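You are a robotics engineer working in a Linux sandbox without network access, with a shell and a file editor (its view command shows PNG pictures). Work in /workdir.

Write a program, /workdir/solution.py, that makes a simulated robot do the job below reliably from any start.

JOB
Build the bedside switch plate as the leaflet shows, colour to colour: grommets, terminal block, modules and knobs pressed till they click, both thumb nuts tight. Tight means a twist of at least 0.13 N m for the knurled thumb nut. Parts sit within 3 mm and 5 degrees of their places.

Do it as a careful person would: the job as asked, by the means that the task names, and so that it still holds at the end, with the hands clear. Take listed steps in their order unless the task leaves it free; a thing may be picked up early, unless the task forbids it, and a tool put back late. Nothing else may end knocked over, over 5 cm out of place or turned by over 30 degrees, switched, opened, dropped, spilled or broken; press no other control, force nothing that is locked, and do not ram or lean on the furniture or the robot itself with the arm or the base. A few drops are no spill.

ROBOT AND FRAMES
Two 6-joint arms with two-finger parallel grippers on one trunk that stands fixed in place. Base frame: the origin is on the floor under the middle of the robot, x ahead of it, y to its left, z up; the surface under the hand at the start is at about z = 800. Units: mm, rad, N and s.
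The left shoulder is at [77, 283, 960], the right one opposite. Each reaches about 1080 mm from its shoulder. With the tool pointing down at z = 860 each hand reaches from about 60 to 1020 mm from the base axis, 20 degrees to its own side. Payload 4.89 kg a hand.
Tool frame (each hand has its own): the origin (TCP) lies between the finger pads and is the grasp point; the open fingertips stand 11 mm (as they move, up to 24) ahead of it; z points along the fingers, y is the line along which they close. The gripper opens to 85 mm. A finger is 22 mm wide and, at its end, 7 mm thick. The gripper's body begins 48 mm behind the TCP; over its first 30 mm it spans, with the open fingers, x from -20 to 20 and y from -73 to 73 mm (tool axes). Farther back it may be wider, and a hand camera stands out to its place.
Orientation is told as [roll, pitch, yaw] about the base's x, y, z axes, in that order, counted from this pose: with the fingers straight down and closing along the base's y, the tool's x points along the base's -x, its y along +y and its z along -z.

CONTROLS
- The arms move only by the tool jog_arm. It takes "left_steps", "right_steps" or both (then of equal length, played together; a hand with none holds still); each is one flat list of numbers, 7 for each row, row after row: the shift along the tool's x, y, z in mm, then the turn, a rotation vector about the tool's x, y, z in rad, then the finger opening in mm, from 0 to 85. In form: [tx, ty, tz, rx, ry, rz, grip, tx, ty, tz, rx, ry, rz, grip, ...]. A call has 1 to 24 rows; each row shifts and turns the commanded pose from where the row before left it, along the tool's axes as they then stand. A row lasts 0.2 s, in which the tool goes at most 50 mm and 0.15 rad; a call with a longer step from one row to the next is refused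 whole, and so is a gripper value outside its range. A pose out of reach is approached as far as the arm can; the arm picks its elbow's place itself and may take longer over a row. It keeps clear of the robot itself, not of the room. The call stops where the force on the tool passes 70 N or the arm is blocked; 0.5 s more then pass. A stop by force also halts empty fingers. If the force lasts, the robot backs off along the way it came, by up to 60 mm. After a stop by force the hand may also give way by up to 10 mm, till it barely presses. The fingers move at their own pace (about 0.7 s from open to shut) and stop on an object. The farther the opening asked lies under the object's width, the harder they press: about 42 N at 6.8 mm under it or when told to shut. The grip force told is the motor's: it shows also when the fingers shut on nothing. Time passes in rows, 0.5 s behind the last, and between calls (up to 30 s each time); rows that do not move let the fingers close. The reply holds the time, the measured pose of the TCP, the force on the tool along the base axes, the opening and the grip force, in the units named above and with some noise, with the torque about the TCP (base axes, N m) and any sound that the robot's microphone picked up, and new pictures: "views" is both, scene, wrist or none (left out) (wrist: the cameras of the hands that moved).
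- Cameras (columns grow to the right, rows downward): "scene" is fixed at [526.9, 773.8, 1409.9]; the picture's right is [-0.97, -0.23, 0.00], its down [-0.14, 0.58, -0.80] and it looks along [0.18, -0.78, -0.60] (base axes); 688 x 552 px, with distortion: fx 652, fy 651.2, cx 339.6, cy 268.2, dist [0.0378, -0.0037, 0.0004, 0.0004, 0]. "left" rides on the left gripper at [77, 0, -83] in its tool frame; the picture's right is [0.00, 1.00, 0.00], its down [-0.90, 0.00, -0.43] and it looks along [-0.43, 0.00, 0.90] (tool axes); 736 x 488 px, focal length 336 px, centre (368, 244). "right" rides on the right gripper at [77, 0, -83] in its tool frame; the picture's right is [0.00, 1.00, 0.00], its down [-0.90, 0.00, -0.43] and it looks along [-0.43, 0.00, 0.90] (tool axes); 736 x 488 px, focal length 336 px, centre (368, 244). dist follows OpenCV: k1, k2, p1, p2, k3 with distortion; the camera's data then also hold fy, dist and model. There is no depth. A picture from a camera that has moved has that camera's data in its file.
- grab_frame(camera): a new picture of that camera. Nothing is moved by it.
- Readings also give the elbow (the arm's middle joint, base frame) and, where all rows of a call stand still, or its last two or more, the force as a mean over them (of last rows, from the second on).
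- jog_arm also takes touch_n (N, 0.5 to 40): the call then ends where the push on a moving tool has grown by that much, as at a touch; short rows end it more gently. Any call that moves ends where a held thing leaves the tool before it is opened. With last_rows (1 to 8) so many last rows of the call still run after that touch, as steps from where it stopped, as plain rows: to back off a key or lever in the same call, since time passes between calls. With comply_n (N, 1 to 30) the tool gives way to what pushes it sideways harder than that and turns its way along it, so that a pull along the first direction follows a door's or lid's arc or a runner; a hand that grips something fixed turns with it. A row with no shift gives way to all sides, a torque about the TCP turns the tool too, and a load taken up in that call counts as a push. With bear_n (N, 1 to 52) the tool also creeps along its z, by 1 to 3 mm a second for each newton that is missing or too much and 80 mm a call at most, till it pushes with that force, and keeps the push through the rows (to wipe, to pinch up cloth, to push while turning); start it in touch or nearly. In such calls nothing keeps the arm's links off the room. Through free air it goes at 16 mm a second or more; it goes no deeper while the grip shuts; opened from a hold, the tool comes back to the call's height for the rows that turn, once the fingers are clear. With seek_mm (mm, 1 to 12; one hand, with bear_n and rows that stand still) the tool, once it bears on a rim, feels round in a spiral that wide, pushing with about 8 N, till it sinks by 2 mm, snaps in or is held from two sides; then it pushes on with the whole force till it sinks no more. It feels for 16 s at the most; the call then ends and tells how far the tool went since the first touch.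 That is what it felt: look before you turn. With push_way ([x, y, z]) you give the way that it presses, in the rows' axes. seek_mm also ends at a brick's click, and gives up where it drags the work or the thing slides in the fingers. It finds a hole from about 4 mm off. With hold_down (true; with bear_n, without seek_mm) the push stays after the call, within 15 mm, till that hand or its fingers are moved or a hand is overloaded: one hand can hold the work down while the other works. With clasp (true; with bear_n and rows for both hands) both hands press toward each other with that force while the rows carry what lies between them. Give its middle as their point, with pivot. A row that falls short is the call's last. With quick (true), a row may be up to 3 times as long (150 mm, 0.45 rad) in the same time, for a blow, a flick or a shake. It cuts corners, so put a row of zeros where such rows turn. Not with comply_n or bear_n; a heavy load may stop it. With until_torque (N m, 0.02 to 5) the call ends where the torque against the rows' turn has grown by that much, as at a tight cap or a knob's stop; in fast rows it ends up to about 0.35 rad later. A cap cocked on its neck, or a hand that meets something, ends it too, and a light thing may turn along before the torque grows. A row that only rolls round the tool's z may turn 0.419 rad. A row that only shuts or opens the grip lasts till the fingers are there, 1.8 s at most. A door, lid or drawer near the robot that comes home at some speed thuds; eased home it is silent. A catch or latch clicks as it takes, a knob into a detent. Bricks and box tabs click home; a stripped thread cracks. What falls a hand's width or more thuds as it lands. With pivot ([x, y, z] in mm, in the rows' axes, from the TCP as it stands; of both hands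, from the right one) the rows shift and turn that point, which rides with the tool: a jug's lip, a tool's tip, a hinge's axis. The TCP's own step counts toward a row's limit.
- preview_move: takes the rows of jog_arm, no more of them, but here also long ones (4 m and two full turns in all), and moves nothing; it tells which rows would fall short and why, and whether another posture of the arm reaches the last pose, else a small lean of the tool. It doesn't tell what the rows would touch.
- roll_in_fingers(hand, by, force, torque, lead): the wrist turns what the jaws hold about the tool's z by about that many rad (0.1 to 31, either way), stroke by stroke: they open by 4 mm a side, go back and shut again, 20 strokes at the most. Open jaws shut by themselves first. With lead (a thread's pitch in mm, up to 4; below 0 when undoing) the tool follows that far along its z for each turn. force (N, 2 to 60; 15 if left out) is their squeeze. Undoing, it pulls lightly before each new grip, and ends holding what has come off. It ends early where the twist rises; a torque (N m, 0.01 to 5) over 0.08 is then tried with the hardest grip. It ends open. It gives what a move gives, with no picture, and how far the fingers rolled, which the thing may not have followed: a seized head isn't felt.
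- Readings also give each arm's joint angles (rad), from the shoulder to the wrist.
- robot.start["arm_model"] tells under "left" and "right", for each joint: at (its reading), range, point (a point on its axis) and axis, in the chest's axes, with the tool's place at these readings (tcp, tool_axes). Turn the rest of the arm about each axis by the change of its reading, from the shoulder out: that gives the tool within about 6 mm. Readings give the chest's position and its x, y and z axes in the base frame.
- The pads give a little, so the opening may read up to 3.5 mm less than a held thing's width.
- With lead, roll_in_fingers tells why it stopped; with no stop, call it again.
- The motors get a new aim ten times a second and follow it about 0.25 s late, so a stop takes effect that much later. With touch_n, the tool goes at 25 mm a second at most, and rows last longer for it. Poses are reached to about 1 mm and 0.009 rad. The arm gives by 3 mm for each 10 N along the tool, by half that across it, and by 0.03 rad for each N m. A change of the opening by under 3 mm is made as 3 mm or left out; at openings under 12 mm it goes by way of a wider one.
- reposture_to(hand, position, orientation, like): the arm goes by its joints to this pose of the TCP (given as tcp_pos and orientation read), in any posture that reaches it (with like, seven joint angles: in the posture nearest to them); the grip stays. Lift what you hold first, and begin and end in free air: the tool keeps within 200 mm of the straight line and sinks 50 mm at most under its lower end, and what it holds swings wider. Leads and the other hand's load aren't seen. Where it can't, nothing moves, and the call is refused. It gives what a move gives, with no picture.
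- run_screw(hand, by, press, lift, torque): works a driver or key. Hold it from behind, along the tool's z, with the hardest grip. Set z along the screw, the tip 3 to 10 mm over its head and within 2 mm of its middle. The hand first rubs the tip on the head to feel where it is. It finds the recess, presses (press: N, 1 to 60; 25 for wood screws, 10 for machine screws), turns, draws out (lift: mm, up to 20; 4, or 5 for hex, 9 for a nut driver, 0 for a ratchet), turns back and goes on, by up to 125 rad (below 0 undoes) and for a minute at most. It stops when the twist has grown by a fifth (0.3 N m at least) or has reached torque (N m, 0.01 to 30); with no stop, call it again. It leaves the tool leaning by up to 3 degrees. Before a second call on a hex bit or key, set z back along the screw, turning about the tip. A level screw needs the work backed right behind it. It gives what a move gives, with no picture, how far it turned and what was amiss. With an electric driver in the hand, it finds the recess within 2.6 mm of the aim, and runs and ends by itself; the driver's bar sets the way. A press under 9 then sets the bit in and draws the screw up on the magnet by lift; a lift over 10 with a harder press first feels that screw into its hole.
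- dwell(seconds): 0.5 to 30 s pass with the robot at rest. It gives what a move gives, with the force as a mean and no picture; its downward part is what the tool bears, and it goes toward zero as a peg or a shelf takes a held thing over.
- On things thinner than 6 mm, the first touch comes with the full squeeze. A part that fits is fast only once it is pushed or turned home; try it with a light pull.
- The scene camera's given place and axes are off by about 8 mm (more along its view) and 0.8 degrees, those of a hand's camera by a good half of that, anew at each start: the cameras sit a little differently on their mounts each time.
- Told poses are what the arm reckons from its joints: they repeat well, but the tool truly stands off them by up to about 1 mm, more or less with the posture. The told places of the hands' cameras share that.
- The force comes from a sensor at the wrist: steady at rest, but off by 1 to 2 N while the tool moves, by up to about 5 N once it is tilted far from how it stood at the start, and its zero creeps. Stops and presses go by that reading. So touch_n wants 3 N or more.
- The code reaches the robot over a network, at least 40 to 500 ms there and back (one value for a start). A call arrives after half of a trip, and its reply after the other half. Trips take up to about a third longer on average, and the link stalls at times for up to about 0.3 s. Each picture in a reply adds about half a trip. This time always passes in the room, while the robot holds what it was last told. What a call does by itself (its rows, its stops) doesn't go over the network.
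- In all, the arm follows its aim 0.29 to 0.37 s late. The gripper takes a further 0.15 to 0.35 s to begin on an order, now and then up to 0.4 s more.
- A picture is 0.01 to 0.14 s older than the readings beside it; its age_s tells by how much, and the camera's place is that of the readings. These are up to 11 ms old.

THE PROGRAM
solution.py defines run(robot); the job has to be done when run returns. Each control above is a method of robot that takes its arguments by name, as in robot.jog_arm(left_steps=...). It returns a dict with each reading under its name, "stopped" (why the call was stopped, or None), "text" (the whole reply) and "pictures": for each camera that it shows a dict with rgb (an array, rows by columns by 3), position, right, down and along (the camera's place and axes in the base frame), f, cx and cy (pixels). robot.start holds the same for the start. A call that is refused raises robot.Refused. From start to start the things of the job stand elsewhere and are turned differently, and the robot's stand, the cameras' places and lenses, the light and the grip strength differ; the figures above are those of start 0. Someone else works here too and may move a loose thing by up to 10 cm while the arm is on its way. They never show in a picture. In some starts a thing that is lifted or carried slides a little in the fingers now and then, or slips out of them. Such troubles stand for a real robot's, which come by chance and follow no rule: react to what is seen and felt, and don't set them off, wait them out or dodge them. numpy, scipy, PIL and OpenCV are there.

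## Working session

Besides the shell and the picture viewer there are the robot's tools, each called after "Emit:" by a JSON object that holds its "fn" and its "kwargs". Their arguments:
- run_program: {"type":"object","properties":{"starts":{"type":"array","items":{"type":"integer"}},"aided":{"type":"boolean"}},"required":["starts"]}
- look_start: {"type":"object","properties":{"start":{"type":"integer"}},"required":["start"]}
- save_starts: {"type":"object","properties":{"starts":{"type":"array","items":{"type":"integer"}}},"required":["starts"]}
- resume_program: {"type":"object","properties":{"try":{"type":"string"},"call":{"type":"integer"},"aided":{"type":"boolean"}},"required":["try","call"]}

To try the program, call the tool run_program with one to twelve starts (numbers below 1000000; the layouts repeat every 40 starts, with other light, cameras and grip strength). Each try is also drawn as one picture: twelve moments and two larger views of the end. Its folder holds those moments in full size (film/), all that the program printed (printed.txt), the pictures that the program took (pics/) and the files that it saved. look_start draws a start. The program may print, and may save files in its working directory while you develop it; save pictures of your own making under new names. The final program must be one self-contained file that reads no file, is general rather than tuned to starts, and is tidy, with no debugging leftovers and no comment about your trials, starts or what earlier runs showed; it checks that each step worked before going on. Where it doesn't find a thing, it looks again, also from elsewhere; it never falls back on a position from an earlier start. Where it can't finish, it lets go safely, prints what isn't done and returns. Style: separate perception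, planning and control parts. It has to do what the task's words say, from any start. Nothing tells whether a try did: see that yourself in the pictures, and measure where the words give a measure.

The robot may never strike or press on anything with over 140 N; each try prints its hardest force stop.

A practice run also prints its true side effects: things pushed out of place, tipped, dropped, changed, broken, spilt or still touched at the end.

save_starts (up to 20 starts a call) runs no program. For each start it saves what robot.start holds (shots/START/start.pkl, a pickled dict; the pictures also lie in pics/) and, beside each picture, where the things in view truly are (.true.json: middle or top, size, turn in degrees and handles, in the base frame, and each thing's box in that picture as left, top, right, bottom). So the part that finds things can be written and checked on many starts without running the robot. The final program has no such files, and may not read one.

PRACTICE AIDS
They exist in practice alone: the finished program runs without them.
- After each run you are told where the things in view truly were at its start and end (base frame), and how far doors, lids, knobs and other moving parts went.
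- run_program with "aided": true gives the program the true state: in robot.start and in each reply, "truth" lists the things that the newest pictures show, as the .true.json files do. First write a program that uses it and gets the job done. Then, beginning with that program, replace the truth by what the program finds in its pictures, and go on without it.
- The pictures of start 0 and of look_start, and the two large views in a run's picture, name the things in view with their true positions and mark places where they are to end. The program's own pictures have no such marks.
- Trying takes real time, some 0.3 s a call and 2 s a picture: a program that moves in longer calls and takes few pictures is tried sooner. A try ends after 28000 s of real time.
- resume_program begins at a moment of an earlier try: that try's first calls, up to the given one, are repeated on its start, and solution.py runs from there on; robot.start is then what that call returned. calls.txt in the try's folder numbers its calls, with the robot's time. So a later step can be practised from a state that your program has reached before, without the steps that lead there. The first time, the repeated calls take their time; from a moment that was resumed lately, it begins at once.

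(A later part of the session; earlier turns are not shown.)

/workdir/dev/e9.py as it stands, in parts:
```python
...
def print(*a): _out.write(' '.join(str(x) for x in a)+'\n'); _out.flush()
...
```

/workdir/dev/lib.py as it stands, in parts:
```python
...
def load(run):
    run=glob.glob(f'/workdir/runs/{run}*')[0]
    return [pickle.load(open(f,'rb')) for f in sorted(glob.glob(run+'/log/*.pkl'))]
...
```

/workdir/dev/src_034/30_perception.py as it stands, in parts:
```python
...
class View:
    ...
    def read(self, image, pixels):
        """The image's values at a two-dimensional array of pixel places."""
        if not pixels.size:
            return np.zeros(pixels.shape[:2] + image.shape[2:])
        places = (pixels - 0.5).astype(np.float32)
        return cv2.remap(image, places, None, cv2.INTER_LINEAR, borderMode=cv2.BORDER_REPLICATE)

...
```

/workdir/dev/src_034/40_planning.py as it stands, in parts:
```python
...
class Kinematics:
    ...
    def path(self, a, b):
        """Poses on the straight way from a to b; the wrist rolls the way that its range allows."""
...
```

```bash
cd /workdir && sed -n 470,600p runs/034_start133/out.txt | cut -c1-220
```

```text
 635.4 #298       update => None (1.0s)
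 635.4 #298           red dimmer     [ 769. -143.  834.] sc 1.08 e 0.56 f 0.84 tilt   0
 635.4 #298     inspect => red dimmer     [ 769. -143.  834.] sc 1.08 e 0.56 f 0.84 tilt   0 
 635.4 #298   locate => red dimmer     [ 769. -143.  834.] sc 1.08 e 0.56 f 0.84 tilt   0 
 635.4 #298   plan => Carry(left red dimmer lean 8 w 34/50 -> [851.  53. 851.] lean 7 final grip [ 0.  -3.1 41.6]) (0.2s)
 635.4 #298   PICK_UP Carry(left red dimmer lean 8 w 34/50 -> [851.  53. 851.] lean 7 final grip [ 0.  -3.1 41.6])
 641.9 #299     . L 19  [766.8, -141.0, 889.8] w 50.5   
 641.9 #300     track => (P[ 768.9 -143.5  812.5] r[   0.    -0.6 -134.3], 0.68) (0.0s)
 644.8 #301     . L 7 {'touch_n': 6} [767.0, -141.4, 855.5] w 50.5   
 646.0 #302     . L 1 {'touch_n': 6} [767.1, -141.1, 853.4] w 50.5   
 648.2 #303     . L 1  [767.0, -141.0, 853.4] w 34.1   
 649.8 #304     . L 3 {'touch_n': 12} [766.7, -141.2, 862.0] w 34.1   
 649.8 #304   INSERT Carry(left red dimmer lean 8 w 34/50 -> [851.  53. 851.] lean 7 final grip [ 0.  -2.9 41.3])
 651.2 #305     . L 2  [766.9, -141.2, 905.6] w 34.1   
 654.3 #306     . L 11  [850.7, 56.1, 946.7] w 34.1   
 654.3 #306     LINE_UP Carry(left red dimmer lean 8 w 34/50 -> [851.  53. 851.] lean 7 final grip [ 0.  -2.9 41.3]) P[ 0. 14. 18.] r[  -0.2    0.2 -180. ]
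 654.3 #307       track => (P[850.9  53.5 905.9] r[  -0.1   -0.5 -179.1], 0.47) (0.0s)
 654.3 #307       track => (P[851.   39.  833.5] r[-0.1 -0.1  0.6], 0.82) (0.1s)
 656.3 #308       . L 1 {'touch_n': 6} [851.8, 55.8, 946.5] w 34.1   
 656.3 #308     line_up => P[851.5  53.1 851.6] r[  -0.1    0.1 -179.3] 
 656.3 #308        grip P[ 2.2 -0.3 41.4] r[ 123.7 -123.7   -7.6] box P[851.   39.  833.4] r[-0.1 -0.1  0.6] []
 658.7 #309     . L 7 {'touch_n': 6} [851.9, 55.9, 912.0] w 34.1   
 658.7 #309     LINE_UP Carry(left red dimmer lean 7 w 34/50 -> [851.  53. 851.] lean 7 final grip [-0.3 -2.9 41.3]) P[ 0. 14. 18.] r[  -0.2    0.2 -180. ]
 658.7 #310       track => (P[852.   53.3 871.4] r[  -0.2   -0.3 -179.1], 0.45) (0.0s)
 658.7 #310       track => (P[851.4  39.1 833.5] r[-0.  -0.   0.7], 0.78) (0.1s)
 660.5 #311       . L 1 {'touch_n': 6} [852.6, 55.4, 912.0] w 34.1   
 660.5 #311     line_up => P[851.9  53.2 851.6] r[  -0.2    0.2 -179.3] 
 660.5 #311        grip P[ 2.4 -0.4 41.4] r[ 123.6 -123.7   -7.7] box P[851.4  39.1 833.4] r[-0.1 -0.1  0.7] []
 660.5 #311     ENTER Carry(left red dimmer lean 8 w 34/50 -> [851.  53. 851.] lean 7 final grip [-0.4 -2.7 41.4]) P[851.9  53.2 851.6] r[  -0.2    0.2 -179.3] 0
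 662.4 #312       . L 10 {'touch_n': 4.5} [852.8, 55.4, 906.4] w 34.1   | stopped in row 5 (left hand): the force on the tool changed by as much as was asked; the commanded pose now lies on the row's line, as far along a
 664.8 #313       . L 7 {'bear_n': 10} [852.5, 55.2, 893.7] w 34.1 F [-2.4 -0.2 10.3]  
 666.0 #314       . L 1  [852.5, 55.2, 894.0] w 34.1   
 666.0 #314     enter => True 
 668.4 #315     . L 7 {'bear_n': 32} [852.0, 55.4, 890.7] w 34.1 F [-5.5  1.4 29. ] HEARD snap 
 669.5 #316     . L 1  [852.1, 55.4, 890.9] w 34.1 F [-1.2  0.   3. ]  
 669.5 #316     LET_GO 38.00
 671.5 #317       . L 1  [852.5, 55.5, 889.7] w 38.8 F [1.5 0.2 2.3]  
 672.6 #318       . L 1  [852.5, 55.4, 894.3] w 38.8   
 674.2 #319       . L 2  [852.7, 55.4, 923.5] w 38.8   
 674.2 #319   insert => True 
 674.2 #319 fit_part => True 
 674.2 #319 STEP red dimmer True
 674.2 #319 FIT_PART blue dimmer [  0. -14.  18.]
 674.2 #319   LOCATE blue dimmer [  0. -14.  18.] 0.66
 674.2 #319     plan => Carry(right blue dimmer lean 8 w 34/50 -> [ 783. -127.  823.] lean 8  grip [ 0.  17.2 22.8]) (0.6s)
 679.8 #320     . L 19  [380.6, 478.7, 1132.0] w 38.8   
 679.8 #320     INSPECT blue dimmer    [ 973. -303.  823.] sc 1.07 e 0.60 f 0.89 tilt  90
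 684.2 #321       . R 16  [966.8, -290.2, 901.9] w 84.9   
 688.8 #323       . R 15  [959.1, -287.6, 900.2] w 84.9   
 688.8 #324       update => None (1.1s)
 688.8 #324           blue dimmer    [ 973. -303.  823.] sc 1.06 e 0.57 f 0.90 tilt  90
 688.8 #324     inspect => blue dimmer    [ 973. -303.  823.] sc 1.06 e 0.57 f 0.90 tilt  90 
 688.8 #324   locate => blue dimmer    [ 973. -303.  823.] sc 1.06 e 0.57 f 0.90 tilt  90 
 688.8 #324   plan => Carry(right blue dimmer lean 8 w 34/50 -> [ 783. -127.  823.] lean 8  grip [  0.  -17.2  22.8]) (0.6s)
 688.8 #324   PICK_UP Carry(right blue dimmer lean 8 w 34/50 -> [ 783. -127.  823.] lean 8  grip [  0.  -17.2  22.8])
 695.2 #325     . R 16  [972.5, -304.8, 884.5] w 49.9   
 696.4 #326     . R 1  [972.3, -304.7, 876.1] w 49.9   
 696.4 #327     track => (P[ 991.  -290.5  823.2] r[-49.1 -93.8  94.3], 0.69) (0.0s)
 699.3 #328     . R 7 {'touch_n': 6} [972.8, -303.5, 841.6] w 49.9   
 700.5 #329     . R 1 {'touch_n': 6} [972.6, -304.6, 839.5] w 49.9   
 701.6 #330     . R 1 {'touch_n': 6} [972.4, -304.8, 839.7] w 49.9   
 702.8 #331     . R 1 {'touch_n': 6} [972.8, -303.9, 840.7] w 49.9   
 705.2 #332     . R 1  [972.8, -303.9, 840.6] w 34.1   
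 706.7 #333     . R 2 {'touch_n': 12} [972.7, -303.5, 848.1] w 34.1   
 706.7 #333   PUT_DOWN Carry(right blue dimmer lean 7 w 34/50 -> [ 783. -127.  823.] lean 8  grip [  0.  -17.5  22.6])
 708.1 #334     . R 2  [972.2, -303.4, 891.9] w 34.1   
 711.5 #335     . R 12  [767.3, -143.3, 892.1] w 34.1   
 712.6 #336     . R 1  [767.3, -143.2, 884.7] w 34.1   
 715.2 #337     . R 8 {'touch_n': 4.5} [767.1, -143.2, 849.1] w 34.1   
 717.6 #338     . R 9 {'touch_n': 4} [767.5, -143.2, 841.1] w 34.1   | stopped in row 8 (right hand): the force on the tool changed by as much as was asked; the commanded pose now lies on the row's line, as far along as 
 717.6 #338     LET_GO 50.00
 719.2 #339       . R 1  [767.5, -143.2, 841.1] w 49.9   
 720.8 #340       . R 3  [767.6, -143.1, 883.1] w 49.9   
 720.8 #340   LOCATE blue dimmer [  0. -14.  18.] 0.66
 720.8 #340     plan => Carry(right blue dimmer lean 38 w 34/50 -> [ 768. -142.  811.] lean 52  grip [  0.  -15.   27.4]) (0.2s)
 720.8 #340     INSPECT blue dimmer    [ 768. -142.  823.] sc 1.00 e 1.00 f 1.00 tilt  90
 722.8 #341       . R 4  [770.8, -137.2, 903.3] w 84.9   
 727.4 #343       . R 15  [773.5, -145.0, 903.4] w 84.9   
 727.4 #344       update => None (1.1s)
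 727.4 #344           blue dimmer    [ 768. -142.  823.] sc 1.14 e 0.64 f 0.93 tilt  90
 727.4 #344     inspect => blue dimmer    [ 768. -142.  823.] sc 1.14 e 0.64 f 0.93 tilt  90 
 727.4 #344   locate => blue dimmer    [ 768. -142.  823.] sc 1.14 e 0.64 f 0.93 tilt  90 
 727.4 #344   plan => Carry(right blue dimmer lean 38 w 34/50 -> [ 768. -142.  811.] lean 52  grip [  0.  -15.   27.5]) (0.2s)
 727.4 #344   PICK_UP Carry(right blue dimmer lean 38 w 34/50 -> [ 768. -142.  811.] lean 52  grip [  0.  -15.   27.5])
 734.2 #345     . R 19  [763.9, -146.4, 886.3] w 49.9   
 735.3 #346     . R 1  [763.8, -146.7, 873.8] w 49.9 F [ 0.5  0.2 -2.6]  
 735.3 #347     track => (P[ 783.3 -126.3  823.4] r[ -41.5 -100.8  101.3], 0.74) (0.0s)
 738.3 #348     . R 7 {'touch_n': 6} [764.5, -145.9, 839.6] w 49.9 F [ 0.5 -0.6 -2.6]  
 739.5 #349     . R 1 {'touch_n': 6} [764.6, -146.1, 837.6] w 49.9 F [ 0.8 -0.1 -2.7]  
 741.3 #350     . R 1  [764.6, -146.1, 837.6] w 34.1   
 742.8 #351     . R 3 {'touch_n': 12} [764.2, -147.0, 845.6] w 34.1 F [ 0.9  0.  -3.2]  
 742.8 #351   PUT_DOWN Carry(right blue dimmer lean 37 w 34/50 -> [ 768. -142.  811.] lean 52  grip [  0.  -14.2  27.2])
 744.2 #352     . R 2  [764.6, -145.9, 889.4] w 34.1 F [ 0.5  0.5 -3. ]  
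 748.5 #353     . R 16  [768.0, -128.3, 892.2] w 34.1 F [-0.7 -6.6 -2.8]  
 749.6 #354     . R 1  [768.3, -128.3, 883.8] w 34.1 F [-0.7 -5.9 -2.1]  
 752.2 #355     . R 8 {'touch_n': 4.5} [768.2, -128.2, 847.0] w 34.1 F [-0.8 -6.5 -2. ]  
 754.3 #356     . R 9 {'touch_n': 4} [768.2, -128.5, 840.0] w 34.1 F [-0.6 -6.2 -1. ]  | stopped in row 6 (right hand): the force on the tool changed by as much as was asked; the commanded pose now lies on the row's line
 754.3 #356     LET_GO 50.00
 755.8 #357       . R 1  [768.2, -128.5, 840.0] w 49.9 F [-0.9 -6.4 -1.9]  
 757.2 #358       . R 2  [768.2, -128.3, 875.7] w 49.9 F [-0.8 -6.3 -2.9]  
 757.2 #358   LOCATE blue dimmer [  0. -14.  18.] 0.66
 757.2 #358     plan => Carry(left blue dimmer lean 0 w 34/50 -> [852.  25. 850.] lean 0 final grip [ 0.   0.  40.8]) (0.1s)
 758.6 #359     . R 1  [768.0, -128.3, 891.5] w 49.9 F [-0.6 -6.8 -2.2]  
 763.2 #360     . R 18  [379.7, -478.5, 1130.5] w 49.9   
 763.2 #360     INSPECT blue dimmer    [ 768. -142.  832.] sc 1.00 e 1.00 f 1.00 tilt   0
 768.2 #361       . L 19  [753.3, -148.1, 908.4] w 85.2  HEARD thud, thud 
 773.0 #363       . L 16  [751.6, -157.1, 910.5] w 85.2   
 773.0 #364       update => None (1.1s)
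 773.0 #364           blue dimmer    [ 769. -144.  834.] sc 1.09 e 0.57 f 0.86 tilt   0
 773.0 #364     inspect => blue dimmer    [ 769. -144.  834.] sc 1.09 e 0.57 f 0.86 tilt   0 
 773.0 #364   locate => blue dimmer    [ 769. -144.  834.] sc 1.09 e 0.57 f 0.86 tilt   0 
 773.0 #364   plan => Carry(left blue dimmer lean 0 w 34/50 -> [852.  25. 851.] lean 0 final grip [ 0.  -0.1 40.8]) (0.1s)
 773.0 #364   PICK_UP Carry(left blue dimmer lean 0 w 34/50 -> [852.  25. 851.] lean 0 final grip [ 0.  -0.1 40.8])
 778.3 #365     . L 12  [768.7, -143.9, 889.1] w 49.9   
 778.3 #366     track => (P[ 768.9 -144.2  812.2] r[-0.3 -0.3  0.6], 0.71) (0.0s)
 781.2 #367     . L 7 {'touch_n': 6} [768.6, -144.0, 854.7] w 49.9   
 782.5 #368     . L 1 {'touch_n': 6} [768.7, -144.2, 852.5] w 49.9   
 784.8 #369     . L 1  [768.7, -144.2, 852.7] w 34.1   
 786.4 #370     . L 3 {'touch_n': 12} [768.6, -143.9, 861.4] w 34.1   
 786.4 #370   INSERT Carry(left blue dimmer lean 0 w 34/50 -> [852.  25. 851.] lean 0 final grip [ 0.   0.  40.9])
 787.7 #371     . L 2  [764.2, -144.4, 905.5] w 34.1   
 790.7 #372     . L 10  [851.5, 25.0, 946.0] w 34.1   
 790.7 #372     LINE_UP Carry(left blue dimmer lean 0 w 34/50 -> [852.  25. 851.] lean 0 final grip [ 0.   0.  40.9]) P[  0. -14.  18.] r[0.1 0.1 0. ]
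 790.7 #373       track => (P[851.7  26.3 905.6] r[-0.2 -0.1  0.7], 0.40) (0.0s)
 790.7 #373       track => (P[850.8  39.2 833.6] r[-0.1 -0.1  0.7], 0.86) (0.1s)
 792.6 #374       . L 1 {'touch_n': 6} [850.0, 24.0, 945.9] w 34.1   
 793.8 #375       . L 1 {'touch_n': 6} [850.7, 25.1, 946.2] w 34.1   
 793.8 #375     line_up => P[849.9  26.6 851.6] r[0.1 0.1 0.7] 
 793.8 #375        grip P[ 1.  -0.3 40.9] r[127.1 127.1   0.4] box P[850.8  39.2 833.4] r[-0.1 -0.1  0.7] []
 796.1 #376     . L 7 {'touch_n': 6} [850.5, 25.4, 912.1] w 34.1   
 796.1 #376     LINE_UP Carry(left blue dimmer lean 0 w 34/50 -> [852.  25. 851.] lean 0 final grip [ 0.3 -1.3 40.9]) P[  0. -14.  18.] r[0.1 0.1 0. ]
```

```bash
cd /workdir && ls runs/034_start133 runs/034_start133/film; cat dev/show.sh; sed -n 312,322p runs/034_start133/calls.txt | cut -c1-400; python3 - <<'EOF'
import pickle
for n in range(312,322):
    name,k,r=pickle.load(open('/workdir/runs/034_start133/log/%04d.pkl'%n,'rb'))
    print(n,name,r.get('left_tcp_pos'),r.get('left_orientation'),r.get('left_wrist_force'),r.get('left_torque'),r.get('left_gripper_width'),r.get('left_grasp_force'),r.get('heard'),k.get('left_steps',[])[-7:])
EOF
```

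```text
runs/034_start133:
calls.txt
film
film.png
log
out.txt
pics
printed.txt
solution.py

runs/034_start133/film:
00_0s.png
01_55s.png
02_108s.png
03_245s.png
04_378s.png
05_590s.png
06_862s.png
07_1069s.png
08_1325s.png
09_1722s.png
10_2120s.png
11_2527s.png
# show.sh run from to [all]
f=$(ls -d /workdir/runs/$1*|head -1)/out.txt
awk -v a=$2 -v b=$3 '{n=substr($2,2)+0; if(n>=a&&n<=b)print}' $f | { if [ "$4" = all ]; then cat; else grep -v -E ' \. [LR] [0-9]+  \[[^]]*\] w [0-9.]+ *$|locate =>|inspect =>|LOCATE|LINE_UP|ENTER|LET_GO|update => |PICK_UP|PUT_DOWN|INSERT'; fi; } | sed -E 's/  +/ /g; s/the force on the tool changed by as much as was asked/TOUCH/; s/stopped after row/row/' | cut -c1-190
312 662.4 s jog_arm
313 664.8 s jog_arm
314 666.0 s jog_arm
315 668.4 s jog_arm
316 669.5 s jog_arm
317 671.5 s jog_arm
318 672.6 s jog_arm
319 674.2 s jog_arm
320 679.8 s jog_arm
321 684.2 s jog_arm
322 684.6 s grab_frame
312 jog_arm [852.8, 55.4, 906.4] [0.0, -0.126, -1.557] [0.0, -0.2, -0.4] [0.02, -0.02, -0.02] 34.1 30.2 None [0.2969029600680386, -0.0035728345100096703, 2.351921224080911, 4.2647671329079024e-05, 0.00010688340822238366, 3.197471336268656e-05, 26.0]
313 jog_arm [852.5, 55.2, 893.7] [0.002, -0.121, -1.559] [-2.4, -0.2, 10.3] [-0.06, -0.03, -0.01] 34.1 30.7 None [0.0, 0.0, 0.0, 0.0, 0.0, 0.0, 26.0]
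314 jog_arm [852.5, 55.2, 894.0] [0.002, -0.121, -1.559] [-0.7, 0.0, 1.2] [-0.03, -0.08, 0.01] 34.1 30.3 None [-0.7103486654903648, 0.01168393499949616, -5.841959710499509, 0.0, 0.0, 0.0, 26.0]
315 jog_arm [852.0, 55.4, 890.7] [0.008, -0.126, -1.562] [-5.5, 1.4, 29.0] [0.0, 0.12, -0.05] 34.1 30.8 snap [0.0, 0.0, 0.0, 0.0, 0.0, 0.0, 26.0]
316 jog_arm [852.1, 55.4, 890.9] [0.002, -0.126, -1.56] [-1.2, 0.0, 3.0] [-0.05, -0.05, 0.0] 34.1 30.4 None [-1.9214464201253563, 0.12134901336276016, -15.168303071587843, 0.0, 0.0, 0.0, 26.0]
317 jog_arm [852.5, 55.5, 889.7] [-0.005, -0.121, -1.56] [1.5, 0.2, 2.3] [0.05, -0.06, -0.01] 38.8 2.3 None [0.0, 0.0, 0.0, 0.0, 0.0, 0.0, 38.0]
318 jog_arm [852.5, 55.4, 894.3] [-0.012, -0.115, -1.56] [0.8, -0.1, -1.1] [0.0, -0.02, -0.07] 38.8 2.0 None [-0.6516469091388757, 0.5075200964090527, -5.90188780455469, 0.011027513155827182, 0.005002107237520327, -0.001386344872317003, 38.0]
319 jog_arm [852.7, 55.4, 923.5] [-0.019, -0.114, -1.559] [-0.2, -0.3, -0.8] [0.02, -0.04, -0.02] 38.8 2.2 None [-1.7184461894352836, -0.13702861905346708, -14.307680929906951, 0.0024499926499837632, 0.0020999284252978547, -1.7849821500328644e-05, 38.0]
320 jog_arm [380.6, 478.7, 1132.0] [-0.002, 0.005, 0.002] [-0.3, -0.1, -0.8] [0.01, -0.03, 0.01] 38.8 2.1 None [16.359734622526503, 12.311909361499772, -6.52172553985838, -0.0037201053101198526, -0.0002558601478803401, -0.08564781530487123, 38.0]
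321 jog_arm [381.0, 478.5, 1132.1] [0.0, 0.007, 0.002] [-0.3, -0.4, -0.9] [0.07, -0.05, -0.01] 38.8 2.0 None []
```

View /workdir/runs/034_start133/film.png

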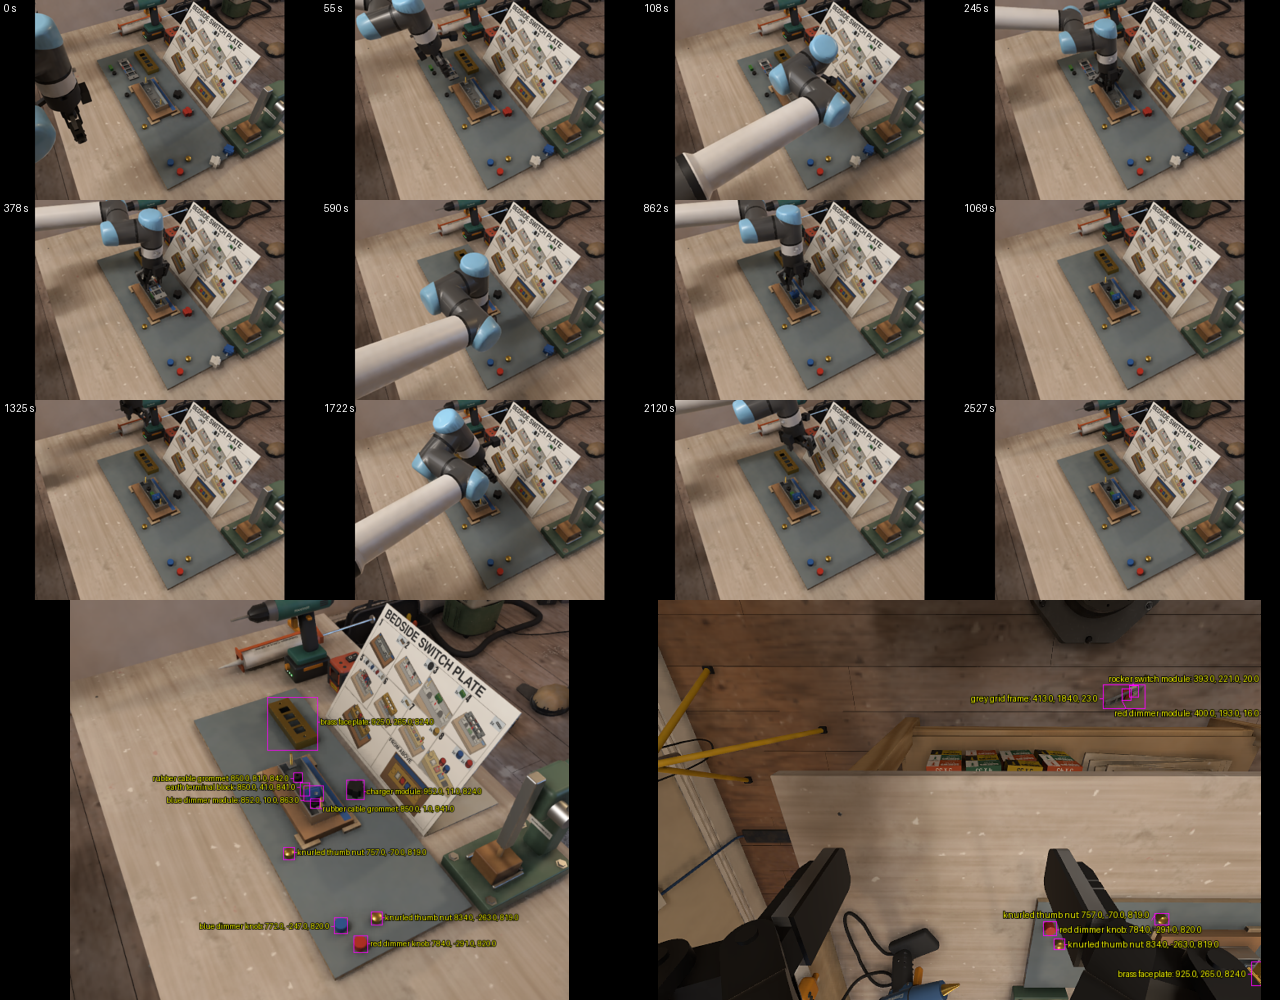

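```bash
cd /workdir && grep -h -o 'HEARD [a-z, ]*' runs/0{23,29,30,31,34}_*/out.txt | sort | uniq -c; grep -n 'HEARD.*pop' runs/*/out.txt | cut -c1-200 | head -40; cat dev/lib.py | head -40
```

```text
     11 HEARD pop 
    367 HEARD snap 
      1 HEARD thud, thud 
runs/022_start0/out.txt:383: 512.7 #233     . L 17  [712.1, 293.6, 883.9] w 50.4  HEARD pop, thud, thud 
runs/022_start21/out.txt:372: 469.6 #240       . R 7  [678.5, -268.7, 1004.4] w 85.3  HEARD pop, thud 
runs/022_start24/out.txt:225: 298.5 #147       . L 1  [750.1, 91.0, 860.7] w 34.0  HEARD pop 
runs/022_start24/out.txt:427: 548.1 #277       . L 22  [380.0, 479.5, 1132.0] w 84.8  HEARD pop, thud, thud 
runs/022_start29/out.txt:376: 458.0 #235       . R 8  [815.6, -36.8, 907.1] w 85.1  HEARD pop 
runs/022_start31/out.txt:344: 378.4 #207       . R 8  [946.0, -218.9, 909.6] w 86.0 F [-0.3  0.3  3.6] HEARD pop 
runs/022_start36/out.txt:207: 268.3 #136     . L 1  [598.8, 139.2, 863.3] w 29.9  HEARD pop 
runs/022_start36/out.txt:402: 482.7 #256       . L 15  [378.7, 478.5, 1131.1] w 84.8  HEARD pop, thud 
runs/022_start4/out.txt:237: 284.1 #150       . R 1  [851.6, -59.6, 861.0] w 33.7  HEARD pop 
runs/023_start57/out.txt:205: 299.2 #133       . L 1  [699.9, 38.9, 860.8] w 33.9  HEARD pop 
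runs/023_start76/out.txt:211: 272.4 #139       . L 1  [600.8, 139.0, 861.1] w 34.0  HEARD pop 
runs/031_start105/out.txt:228: 343.7 #150       . L 1  [800.2, -11.3, 859.9] w 33.9  HEARD pop 
runs/031_start110/out.txt:211: 277.0 #139       . L 1  [751.2, 89.1, 860.8] w 33.8  HEARD pop 
runs/031_start112/out.txt:211: 295.3 #140       . L 1  [799.8, 90.2, 859.9] w 33.5  HEARD pop 
runs/031_start115/out.txt:210: 268.7 #138       . L 1  [798.2, 40.2, 859.9] w 33.6  HEARD pop 
runs/031_start118/out.txt:210: 306.1 #138       . L 1  [849.3, 39.4, 861.0] w 33.7  HEARD pop 
runs/031_start119/out.txt:208: 281.6 #137       . L 1  [801.1, 140.5, 862.1] w 33.9  HEARD pop 
runs/034_start127/out.txt:210: 289.0 #139       . L 1  [800.1, -9.2, 859.1] w 33.9  HEARD pop 
runs/034_start133/out.txt:238: 337.4 #157       . L 1  [851.1, 39.4, 860.0] w 34.1  HEARD pop 
runs/034_start140/out.txt:209: 335.5 #137       . L 1  [799.4, 37.5, 860.1] w 33.6  HEARD pop 
import glob,pickle,json,time,sys,os
for _f in sorted(glob.glob('/workdir/src/*.py')): exec(compile(open(_f).read(),_f,'exec'))
np.set_printoptions(suppress=True,linewidth=200,precision=2)
cv2.setNumThreads(1)
def load(run):
    run=glob.glob(f'/workdir/runs/{run}*')[0]
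    return [pickle.load(open(f,'rb')) for f in sorted(glob.glob(run+'/log/*.pkl'))]
def decoded(p): return p if p['rgb'].ndim==3 else {**p,'rgb':cv2.imdecode(p['rgb'],1)}
def tool_of(r,h): return Pose(Rotation.from_euler('xyz',r[h+'_orientation']).as_matrix()@TOOL_DOWN,r[h+'_tcp_pos'])
def views_of(L,h,mount):
    out=[];last=None
    for i,(n,k,r) in enumerate(L):
        if h+'_tcp_pos' in r: last=r
        p=(r.get('pictures') or {}).get(h)
        if p is not None:
            v=View(decoded(p),mount,last[h+'_gripper_width']); v.i=i; v.truth=r.get('truth'); out.append(v)
    return out
def overlay(view,items,others=None,sc=3,pad=15,crop=True):
    pts=[]
    for shape,pose in items:
        t=Trace(view,shape,pose,others or Solids())
        if len(t.points): pts.append((t.pixels,t.support()))
    if not pts: return np.zeros((10,10,3),np.uint8)
    P=np.vstack([p for p,_ in pts]); S=np.hstack([s for _,s in pts])
    a=np.maximum(P.min(0)-pad,0).astype(int); b=np.minimum(P.max(0)+pad,view.size).astype(int)
    if not crop: a=np.array([0,0]); b=view.size.astype(int)
    if sc>20: sc=sc/max(b-a)
    im=cv2.resize(view.rgb[a[1]:b[1],a[0]:b[0],::-1].copy(),None,fx=sc,fy=sc,interpolation=cv2.INTER_CUBIC)
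    for p,s in zip(P,S): cv2.circle(im,tuple(np.round(((p-a)*sc-0.5)*16).astype(int)),14,(0,255,0) if s>.5 else (255,0,255),-1,cv2.LINE_AA,4)
    return im
def sheet(ims,cols,out='/workdir/pics/m.png',labels=None):
    h=max(i.shape[0] for i in ims); w=max(i.shape[1] for i in ims)
    ims=[np.pad(i,((0,h-i.shape[0]),(0,w-i.shape[1]),(0,0))) for i in ims]
    for i,l in zip(ims,labels or []): cv2.putText(i,l,(2,11),0,0.4,(0,255,255),1)
    while len(ims)%cols: ims.append(np.zeros_like(ims[0]))
    cv2.imwrite(out,np.vstack([np.hstack(ims[i:i+cols]) for i in range(0,len(ims),cols)]))
def truths(L):
    T={}
    for n,k,r in L:
        for t in r.get('truth') or []: T[(t['name'],tuple(np.round(np.array(t.get('centre',[0,0,0]))/8)))]=t
```

```bash
cd /workdir && cat > dev/cling.py <<'EOF'
import pickle,glob,re,sys,os
import numpy as np
rows=[]
for d in sorted(sum([glob.glob('/workdir/runs/%s_*'%r) for r in sys.argv[1:]],[])):
    if not os.path.exists(d+'/out.txt'): continue
    L=open(d+'/out.txt').read().split('\n'); part=None; ctx=None
    for i,l in enumerate(L):
        m=re.search(r'FIT_PART ([a-z ]+) ',l)
        if m: part=m.group(1)
        m=re.search(r' (INSERT|PUT_DOWN|PRESS_FROM_ABOVE|TIGHTEN|RECOVER|SLIDE|PICK_UP) ',l)
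        if m: ctx=m.group(1)
        if 'LET_GO' in l and ctx=='INSERT':
            n=int(re.search(r'#(\d+)',l).group(1))
            R=[]
            for j in range(n-1,n+4):
                name,k,r=pickle.load(open(d+'/log/%04d.pkl'%j,'rb'))
                R.append((k,r))
            k=R[2][0]; h='left' if 'left_steps' in k else 'right'; ask=k[h+'_steps'][-1]
            rows.append((os.path.basename(d),n,part,ask,[r[h+'_gripper_width'] for _,r in R],[r[h+'_grasp_force'] for _,r in R],[r[h+'_wrist_force'][2] for _,r in R],[r[h+'_tcp_pos'][2] for _,r in R],[r.get('heard') for _,r in R]))
pickle.dump(rows,open('/tmp/cling.pkl','wb'))
for p in sorted({r[2] for r in rows}):
    rs=[r for r in rows if r[2]==p]
    g=np.array([r[5][2:] for r in rs]); w=np.array([np.array(r[4][2:])-r[3] for r in rs]); f=np.array([r[6][1:] for r in rs])
    print(p,len(rs),'grasp med',np.median(g,0),'p90',np.percentile(g,90,axis=0).round(1),'max',g.max(0),'| dw max',w.max(0).round(1),'min',w.min(0).round(1),'| Fz med',np.median(f,0),'p90',np.percentile(f,90,axis=0).round(1))
for r in rows:
    if max(r[5][2:])>0.6: print(*r)
EOF
python3 dev/cling.py 023 029 031 034 | cut -c1-260
```

```text
blue dimmer 41 grasp med [0.1 0.1 0.1] p90 [0.1 0.1 0.1] max [0.3 0.2 0.2] | dw max [0.2 0.4 0.4] min [-0.6 -0.6 -0.6] | Fz med [ 2.5  0.2 -0.4 -0.4] p90 [3.8 0.9 0.4 0. ]
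blue knob 39 grasp med [0.1 0.  0.1] p90 [0.2 0.1 0.1] max [0.4 0.3 0.2] | dw max [0.8 0.8 0.8] min [-0.5 -0.5 -0.5] | Fz med [ 3.   1.  -0.2 -0.3] p90 [4.2 2.8 0.6 0.3]
charger 39 grasp med [0. 0. 0.] p90 [0.1 0.1 0.1] max [0.7 0.2 0.3] | dw max [0.2 0.2 0.2] min [-0.6 -0.6 -0.6] | Fz med [ 1.2  0.2 -0.4 -0.3] p90 [3.6 0.9 0.2 0.3]
faceplate 44 grasp med [0.1 0.1 0.1] p90 [0.1 0.1 0.2] max [0.2 0.2 0.2] | dw max [ 0.5  0.5 25.3] min [-0.1 -0.1  0.3] | Fz med [ 0.65  0.05 -0.35 -0.55] p90 [2.4 0.8 0.3 0.4]
grid frame 47 grasp med [0.1 0.1 0.1] p90 [0.1 0.1 0.1] max [0.2 0.2 0.2] | dw max [ 0.6  0.6 35.3] min [-0.2 -0.2 -0.2] | Fz med [ 1.   0.2 -0.3 -0.4] p90 [2.9 0.9 0.1 0.2]
grommet 88 grasp med [0.1  0.1  0.05] p90 [0.1 0.1 0.1] max [0.3 0.4 0.2] | dw max [0.2 0.8 0.8] min [-1.7 -1.7 -1.7] | Fz med [ 2.3  0.5 -1.4 -0.2] p90 [4.  1.7 0.  0.2]
red dimmer 44 grasp med [0.1 0.1 0.1] p90 [0.2 0.2 0.2] max [18.1 17.9 18.1] | dw max [2.8 2.8 2.8] min [-0.6 -0.6 -0.6] | Fz med [ 1.95  0.15 -0.35 -0.4 ] p90 [3.9 1.6 0.4 0.2]
red knob 39 grasp med [0.1 0.1 0.1] p90 [0.3 0.1 0.1] max [0.4 0.2 0.2] | dw max [0.8 0.5 0.5] min [-0.5 -0.5 -0.5] | Fz med [ 2.1  0.2 -0.2 -0.3] p90 [3.6 3.3 0.4 0.3]
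rocker switch 42 grasp med [0.  0.  0.1] p90 [0.1 0.1 0.1] max [0.4 0.2 0.2] | dw max [0.2 0.2 0.2] min [-0.6 -0.6 -0.6] | Fz med [ 2.15  0.1  -0.3  -0.4 ] p90 [3.9 1.  0.3 0.2]
terminal block 43 grasp med [0.1 0.1 0.1] p90 [0.1 0.1 0.1] max [3.2 0.2 0.2] | dw max [0.7 0.1 0.1] min [-0.5 -0.5 -0.5] | Fz med [ 1.6  0.3 -0.2 -0.4] p90 [3.6 1.  0.3 0.2]
thumb nut 78 grasp med [0.1 0.1 0. ] p90 [0.1 0.1 0.1] max [0.2 0.2 0.2] | dw max [0.2 0.2 0.2] min [-0.8 -0.8 -0.8] | Fz med [ 0.6  0.1 -0.4 -0.5] p90 [2.7 0.8 0.4 0.2]
023_start62 508 red dimmer 26.0 [34.0, 28.8, 28.8, 28.8, 28.8] [29.5, 17.6, 18.1, 17.9, 18.1] [1.9, 6.2, 6.0, -0.3, -0.6] [907.5, 906.3, 906.3, 908.3, 926.5] [None, None, None, None, None]
031_start115 384 charger 38.0 [33.9, 33.9, 38.0, 37.7, 37.7] [41.0, 41.3, 0.7, 0.0, 0.2] [31.0, 3.8, 2.1, 0.4, 0.3] [889.9, 890.0, 888.3, 893.6, 923.4] ['snap', None, None, None, None]
034_start133 316 red dimmer 38.0 [34.1, 34.1, 38.8, 38.8, 38.8] [30.8, 30.4, 2.3, 2.0, 2.2] [29.0, 3.0, 2.3, -1.1, -0.8] [890.7, 890.9, 889.7, 894.3, 923.5] ['snap', None, None, None, None]
034_start138 222 terminal block 34.0 [30.1, 30.1, 34.7, 34.0, 34.0] [26.0, 25.7, 3.2, 0.1, 0.0] [31.4, 3.8, 2.2, 0.0, -0.6] [862.2, 862.3, 860.6, 864.8, 925.1] ['snap', None, None, None, None]
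```

```bash
cd /workdir && cat > /tmp/p.py <<'EOF'
import pickle,glob,sys
for run,n in (('023_start57',133),('023_start76',139),('022_start24',147),('022_start4',150),('022_start36',136),('023_start62',150)):
    print(run); last={}
    for j in range(n-60,n+45):
        name,k,r=pickle.load(open('/workdir/runs/%s/log/%04d.pkl'%(run,j),'rb'))
        if r.get('heard'):
            h='left' if 'left_steps' in k else 'right'
            print('  ',j,r['heard'],r[h+'_tcp_pos'],r[h+'_orientation'],r[h+'_wrist_force'],r[h+'_gripper_width'],r[h+'_grasp_force'])
            if 'pop' in r['heard'] and run=='023_start57': print(r['text'][-600:])
        if r.get('pictures') and r.get('truth'):
            s=[(t['name'][:14],t['centre'],t.get('tilt')) for t in r['truth'] if ('grommet' in t['name'] or 'terminal' in t['name']) and 838<t['centre'][2]<846]
            if s and s!=last: print('  ',j,s); last=s
EOF
python3 /tmp/p.py | cut -c1-250
```

```text
023_start57
   82 snap [700.1, 80.1, 861.7] [0.0, -0.005, 1.571] [-7.5, -1.2, 31.6] 18.9 25.3
   88 [('rubber cable g', [700.0, 80.0, 841.0], 0)]
   106 snap [699.9, -0.8, 861.7] [-0.004, -0.005, 1.573] [-4.6, -2.1, 32.2] 18.2 25.1
   113 [('rubber cable g', [699.0, 79.0, 841.0], 0), ('rubber cable g', [699.0, -1.0, 841.0], 0)]
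   131 snap [699.9, 38.9, 860.9] [0.005, 0.002, 0.005] [-3.7, 4.4, 29.7] 30.1 27.6
   133 pop [699.9, 38.9, 860.8] [0.003, 0.002, 0.005] [0.8, -0.4, -0.2] 33.9 0.1
.358, 0.726, 0.0, 1.306, 2.028, 1.574, 0.363]
left_elbow: [322.1, 315.0, 1278.1]
right_tcp_pos: [378.4, -478.6, 1132.9]
right_orientation: [-0.002, 0.005, 0.002]
right_wrist_force: [0.4, 0.7, -0.1]
right_mean force: [0.44, 0.69, -0.25]
right_torque: [-0.08, 0.04, -0.02]
right_gripper_width: 23.0
right_grasp_force: 0.0
right_joint angles: [-0.606, -0.475, 0.0, 1.951, 1.473, 1.576, -0.606]
right_elbow: [-96.1, -304.0, 1337.9]
left joints allow a turn about the tool's z of: [3.316, -2.618]
chest position: [0.0, 0.0, 960.2]
chest axes: [[1.0, 0.0, 0.0], [0.0, 1.0, 0.0], [0.0, 0.0, 1.0]]
heard: pop
   137 [('rubber cable g', [699.0, 79.0, 841.0], 0), ('rubber cable g', [699.0, -1.0, 842.0], 0), ('earth terminal', [699.0, 39.0, 841.0], 0)]
023_start76
   82 snap [600.8, 180.3, 861.8] [0.0, -0.003, 1.572] [-6.0, -5.3, 32.6] 18.9 25.2
   89 [('rubber cable g', [600.0, 179.0, 841.0], 0)]
   108 snap [599.9, 99.7, 861.9] [-0.002, -0.004, 1.574] [-8.2, -3.8, 31.8] 18.9 25.9
   115 [('rubber cable g', [601.0, 99.0, 841.0], 0), ('rubber cable g', [600.0, 179.0, 841.0], 0)]
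   137 snap [600.7, 138.9, 861.1] [0.007, 0.0, 0.01] [-7.5, 2.3, 30.3] 30.0 31.4
   139 pop [600.8, 139.0, 861.1] [0.007, 0.0, 0.009] [-0.6, -0.4, -0.7] 34.0 0.1
   143 [('rubber cable g', [600.0, 99.0, 842.0], 0), ('rubber cable g', [600.0, 180.0, 841.0], 0), ('earth terminal', [600.0, 140.0, 841.0], 0)]
022_start24
   90 [('rubber cable g', [751.0, 131.0, 842.0], 0)]
   97 snap [750.8, 131.6, 872.8] [-0.01, 0.0, 1.574] [-10.0, 3.2, 45.0] 0.0 24.9
   102 [('rubber cable g', [751.0, 131.0, 841.0], 0)]
   120 snap [750.6, 51.1, 861.9] [0.004, -0.007, -1.571] [-6.1, -0.5, 30.6] 18.8 35.0
   126 [('rubber cable g', [751.0, 131.0, 841.0], 0), ('rubber cable g', [751.0, 51.0, 841.0], 0)]
   145 snap [751.1, 90.6, 860.7] [-0.002, 0.004, 0.002] [-3.3, 2.8, 29.9] 30.0 34.3
   147 pop [750.1, 91.0, 860.7] [0.002, 0.007, 0.004] [-0.2, -0.1, 0.2] 34.0 0.1
   150 [('rubber cable g', [750.0, 131.0, 841.0], 0), ('rubber cable g', [750.0, 51.0, 842.0], 0), ('earth terminal', [750.0, 91.0, 841.0], 0)]
022_start4
   90 [('rubber cable g', [851.0, -20.0, 841.0], 0)]
   109 snap [851.0, -99.3, 862.0] [-0.005, -0.003, 1.567] [-7.1, 0.2, 31.8] 18.8 30.2
   115 [('rubber cable g', [851.0, -100.0, 841.0], 0), ('rubber cable g', [851.0, -20.0, 841.0], 0)]
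   148 snap [851.6, -59.5, 861.0] [0.0, -0.003, -0.002] [-7.3, -1.9, 30.4] 30.0 43.0
   150 pop [851.6, -59.6, 861.0] [-0.002, 0.0, 0.0] [-0.2, 1.0, 0.5] 33.7 0.1
   153 [('rubber cable g', [851.0, -100.0, 842.0], 0), ('rubber cable g', [851.0, -19.0, 841.0], 0), ('earth terminal', [851.0, -59.0, 841.0], 0)]
022_start36
   82 snap [600.2, 179.9, 862.3] [-0.002, -0.007, 1.585] [-5.8, -3.6, 31.8] 18.5 22.9
   88 [('rubber cable g', [600.0, 179.0, 841.0], 0)]
   107 snap [600.2, 99.1, 862.2] [0.0, -0.004, 1.576] [-7.4, -6.5, 31.7] 18.7 26.6
   113 [('rubber cable g', [599.0, 99.0, 841.0], 0), ('rubber cable g', [600.0, 179.0, 841.0], 0)]
   135 snap [599.3, 139.3, 860.8] [0.0, -0.004, -0.007] [-4.5, 3.2, 31.5] 29.9 29.7
   136 pop [598.8, 139.2, 863.3] [-0.002, 0.005, -0.007] [0.6, 0.3, -0.5] 29.9 30.1
   140 [('rubber cable g', [599.0, 100.0, 841.0], 0), ('rubber cable g', [599.0, 180.0, 841.0], 0), ('earth terminal', [599.0, 139.0, 842.0], 0)]
   163 [('rubber cable g', [599.0, 99.0, 841.0], 0), ('rubber cable g', [599.0, 179.0, 841.0], 0), ('earth terminal', [599.0, 139.0, 842.0], 0)]
023_start62
   92 [('rubber cable g', [850.0, 80.0, 841.0], 0)]
   110 snap [850.0, -5.4, 863.8] [0.009, -0.131, -1.558] [-5.0, 2.4, 28.5] 18.3 21.3
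   116 [('rubber cable g', [849.0, -1.0, 841.0], 0), ('rubber cable g', [849.0, 79.0, 841.0], 0)]
   134 snap [849.8, 39.0, 862.6] [0.0, -0.003, 0.009] [-1.9, 2.1, 30.3] 30.0 30.3
   140 [('rubber cable g', [849.0, -1.0, 841.0], 0), ('rubber cable g', [849.0, 79.0, 841.0], 0), ('earth terminal', [849.0, 39.0, 841.0], 0)]
```

```bash
cd /workdir && python3 dev/cling.py 022 024 025 026 027 028 | grep '^0' | cut -c1-230; python3 - <<'EOF'
import pickle,collections,subprocess,re,glob
c=collections.Counter()
for d in sorted(sum([glob.glob('/workdir/runs/%s_*'%r) for r in ('023','029','031','034')],[])):
    t=open(d+'/out.txt').read()
    for m in re.finditer(r'INSERT Carry\((\w+) ([a-z ]+) lean \d+ w (\d+)/\d+ -> .*? lean (\d+) final grip',t): c[(m.group(2),m.group(3))]+=1
print(sorted(c.items()))
EOF
diff <(grep -n 'sunk' dev/src_020/20_kit.py) <(grep -n 'sunk' src/20_kit.py) | cut -c1-200
```

```text
[(('blue dimmer', '34'), 42), (('blue knob', '22'), 39), (('charger', '34'), 40), (('faceplate', '56'), 45), (('grid frame', '46'), 46), (('grid frame', '7'), 1), (('grommet', '19'), 88), (('red dimmer', '34'), 44), (('red knob', '22'), 39), (('rocker switch', '34'), 43), (('terminal block', '14'), 4), (('terminal block', '30'), 39), (('thumb nut', '19'), 78)]
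2,3c2,3
< 55:        self.sunk = sunk                        # the height that the fingers leave free to fit it
< 114:    return Kind(name, colour, Shape(body + top, lines), flange, sunk=17.5, entry=15, rest=4, clicks=True,
---
> 56:        self.sunk = sunk                        # the height that the fingers leave free to fit it
> 114:    return Kind(name, colour, Shape(body + top, lines), slab(34, 24, (15, 27)), sunk=17.5, entry=15, rest=4,
7,9c7,9
< 140:    slab(46, 150, (0, 8)), sunk=2, entry=33, keyed=True,
< 147:    slab(56, 160, (0, 23)), sunk=7, entry=21)
< 151:    drum(19, (0, 11.4)), sunk=3.5, entry=9, rest=5, hole=14)
---
> 140:    slab(46, 150, (0, 8)), sunk=0.3, entry=33, keyed=True, web=slab(27, WEB, (2, 8)),
> 148:    slab(56, 160, (0, 23)), sunk=7, entry=21, web=slab(24.5, WEB, (19.6, 23.6)))
> 152:    drum(19, (0, 11.4)), sunk=3.5, entry=9, rest=5, hole=14)Traceback (most recent call last):
  File "/workdir/dev/cling.py", line 19, in <module>
    rows.append((os.path.basename(d),n,part,ask,[r[h+'_gripper_width'] for _,r in R],[r[h+'_grasp_force'] for _,r in R],[r[h+'_wrist_force'][2] for _,r in R],[r[h+'_tcp_pos'][2] for _,r in R],[r.get('heard') for _,r in R]))
                                                 ~^^^^^^^^^^^^^^^^^^^^
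KeyError: 'left_gripper_width'
```

```bash
cd /workdir && sed -i "s/                R.append((k,r))/                R.append((k,r) if 'left_tcp_pos' in r else R[-1])/" dev/cling.py && python3 dev/cling.py 022 | grep '^0' | cut -c1-230; for s in 0:233 21:240 24:277 29:235 31:207 36:256; do echo "== $s"; bash dev/show.sh 022_start${s%:*} $((${s#*:}-45)) ${s#*:} all | grep -B9 -A1 'STEP' | grep -E 'bear_n|STEP|w 3[0-9]' | tail -7; done
```

```text
022_start15 434 red dimmer 38.0 [33.8, 33.8, 38.8, 38.0, 38.0] [26.4, 26.4, 1.5, 0.0, 0.1] [31.2, 2.5, 1.2, -1.8, -0.7] [891.5, 891.8, 889.7, 924.4, 1130.7] ['snap', None, None, None, None]
022_start31 204 rocker switch 28.0 [24.0, 24.0, 27.2, 28.0, 86.0] [21.0, 20.6, 0.1, 0.1, 1.4] [30.9, 3.6, -0.3, -5.0, 3.6] [894.2, 894.5, 893.9, 925.4, 909.6] ['snap', None, None, None, 'pop']
== 0:233
 450.2 #206 . R 7 {'bear_n': 32} [749.7, 132.5, 891.3] w 24.0 F [-5.8 -4.6 31.5] HEARD snap 
 454.4 #209 STEP rocker switch True
== 21:240
 409.5 #210 . R 7 {'bear_n': 32} [751.1, 131.6, 893.0] w 24.0 F [-5.1 -5.2 32.1] HEARD snap 
 413.6 #213 STEP rocker switch True
== 24:277
 486.3 #242 . L 7 {'bear_n': 32} [748.1, 132.0, 892.6] w 24.1 F [-7.3 -2.7 32.7] HEARD snap 
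 490.7 #245 STEP rocker switch True
== 29:235
 397.9 #203 . R 7 {'bear_n': 32} [699.4, 131.8, 894.3] w 23.9 F [-7. -5.3 30.9] HEARD snap 
 401.9 #206 STEP rocker switch True
== 31:207
 370.9 #203 . R 7 {'bear_n': 32} [851.2, -18.9, 894.2] w 24.0 F [-0.2 -7.8 30.9] HEARD snap 
 375.9 #206 STEP rocker switch True
== 36:256
 421.2 #224 . L 7 {'bear_n': 32} [597.7, 181.5, 894.3] w 23.9 F [-6. 1.3 31.5] HEARD snap 
 425.7 #227 STEP rocker switch True
```

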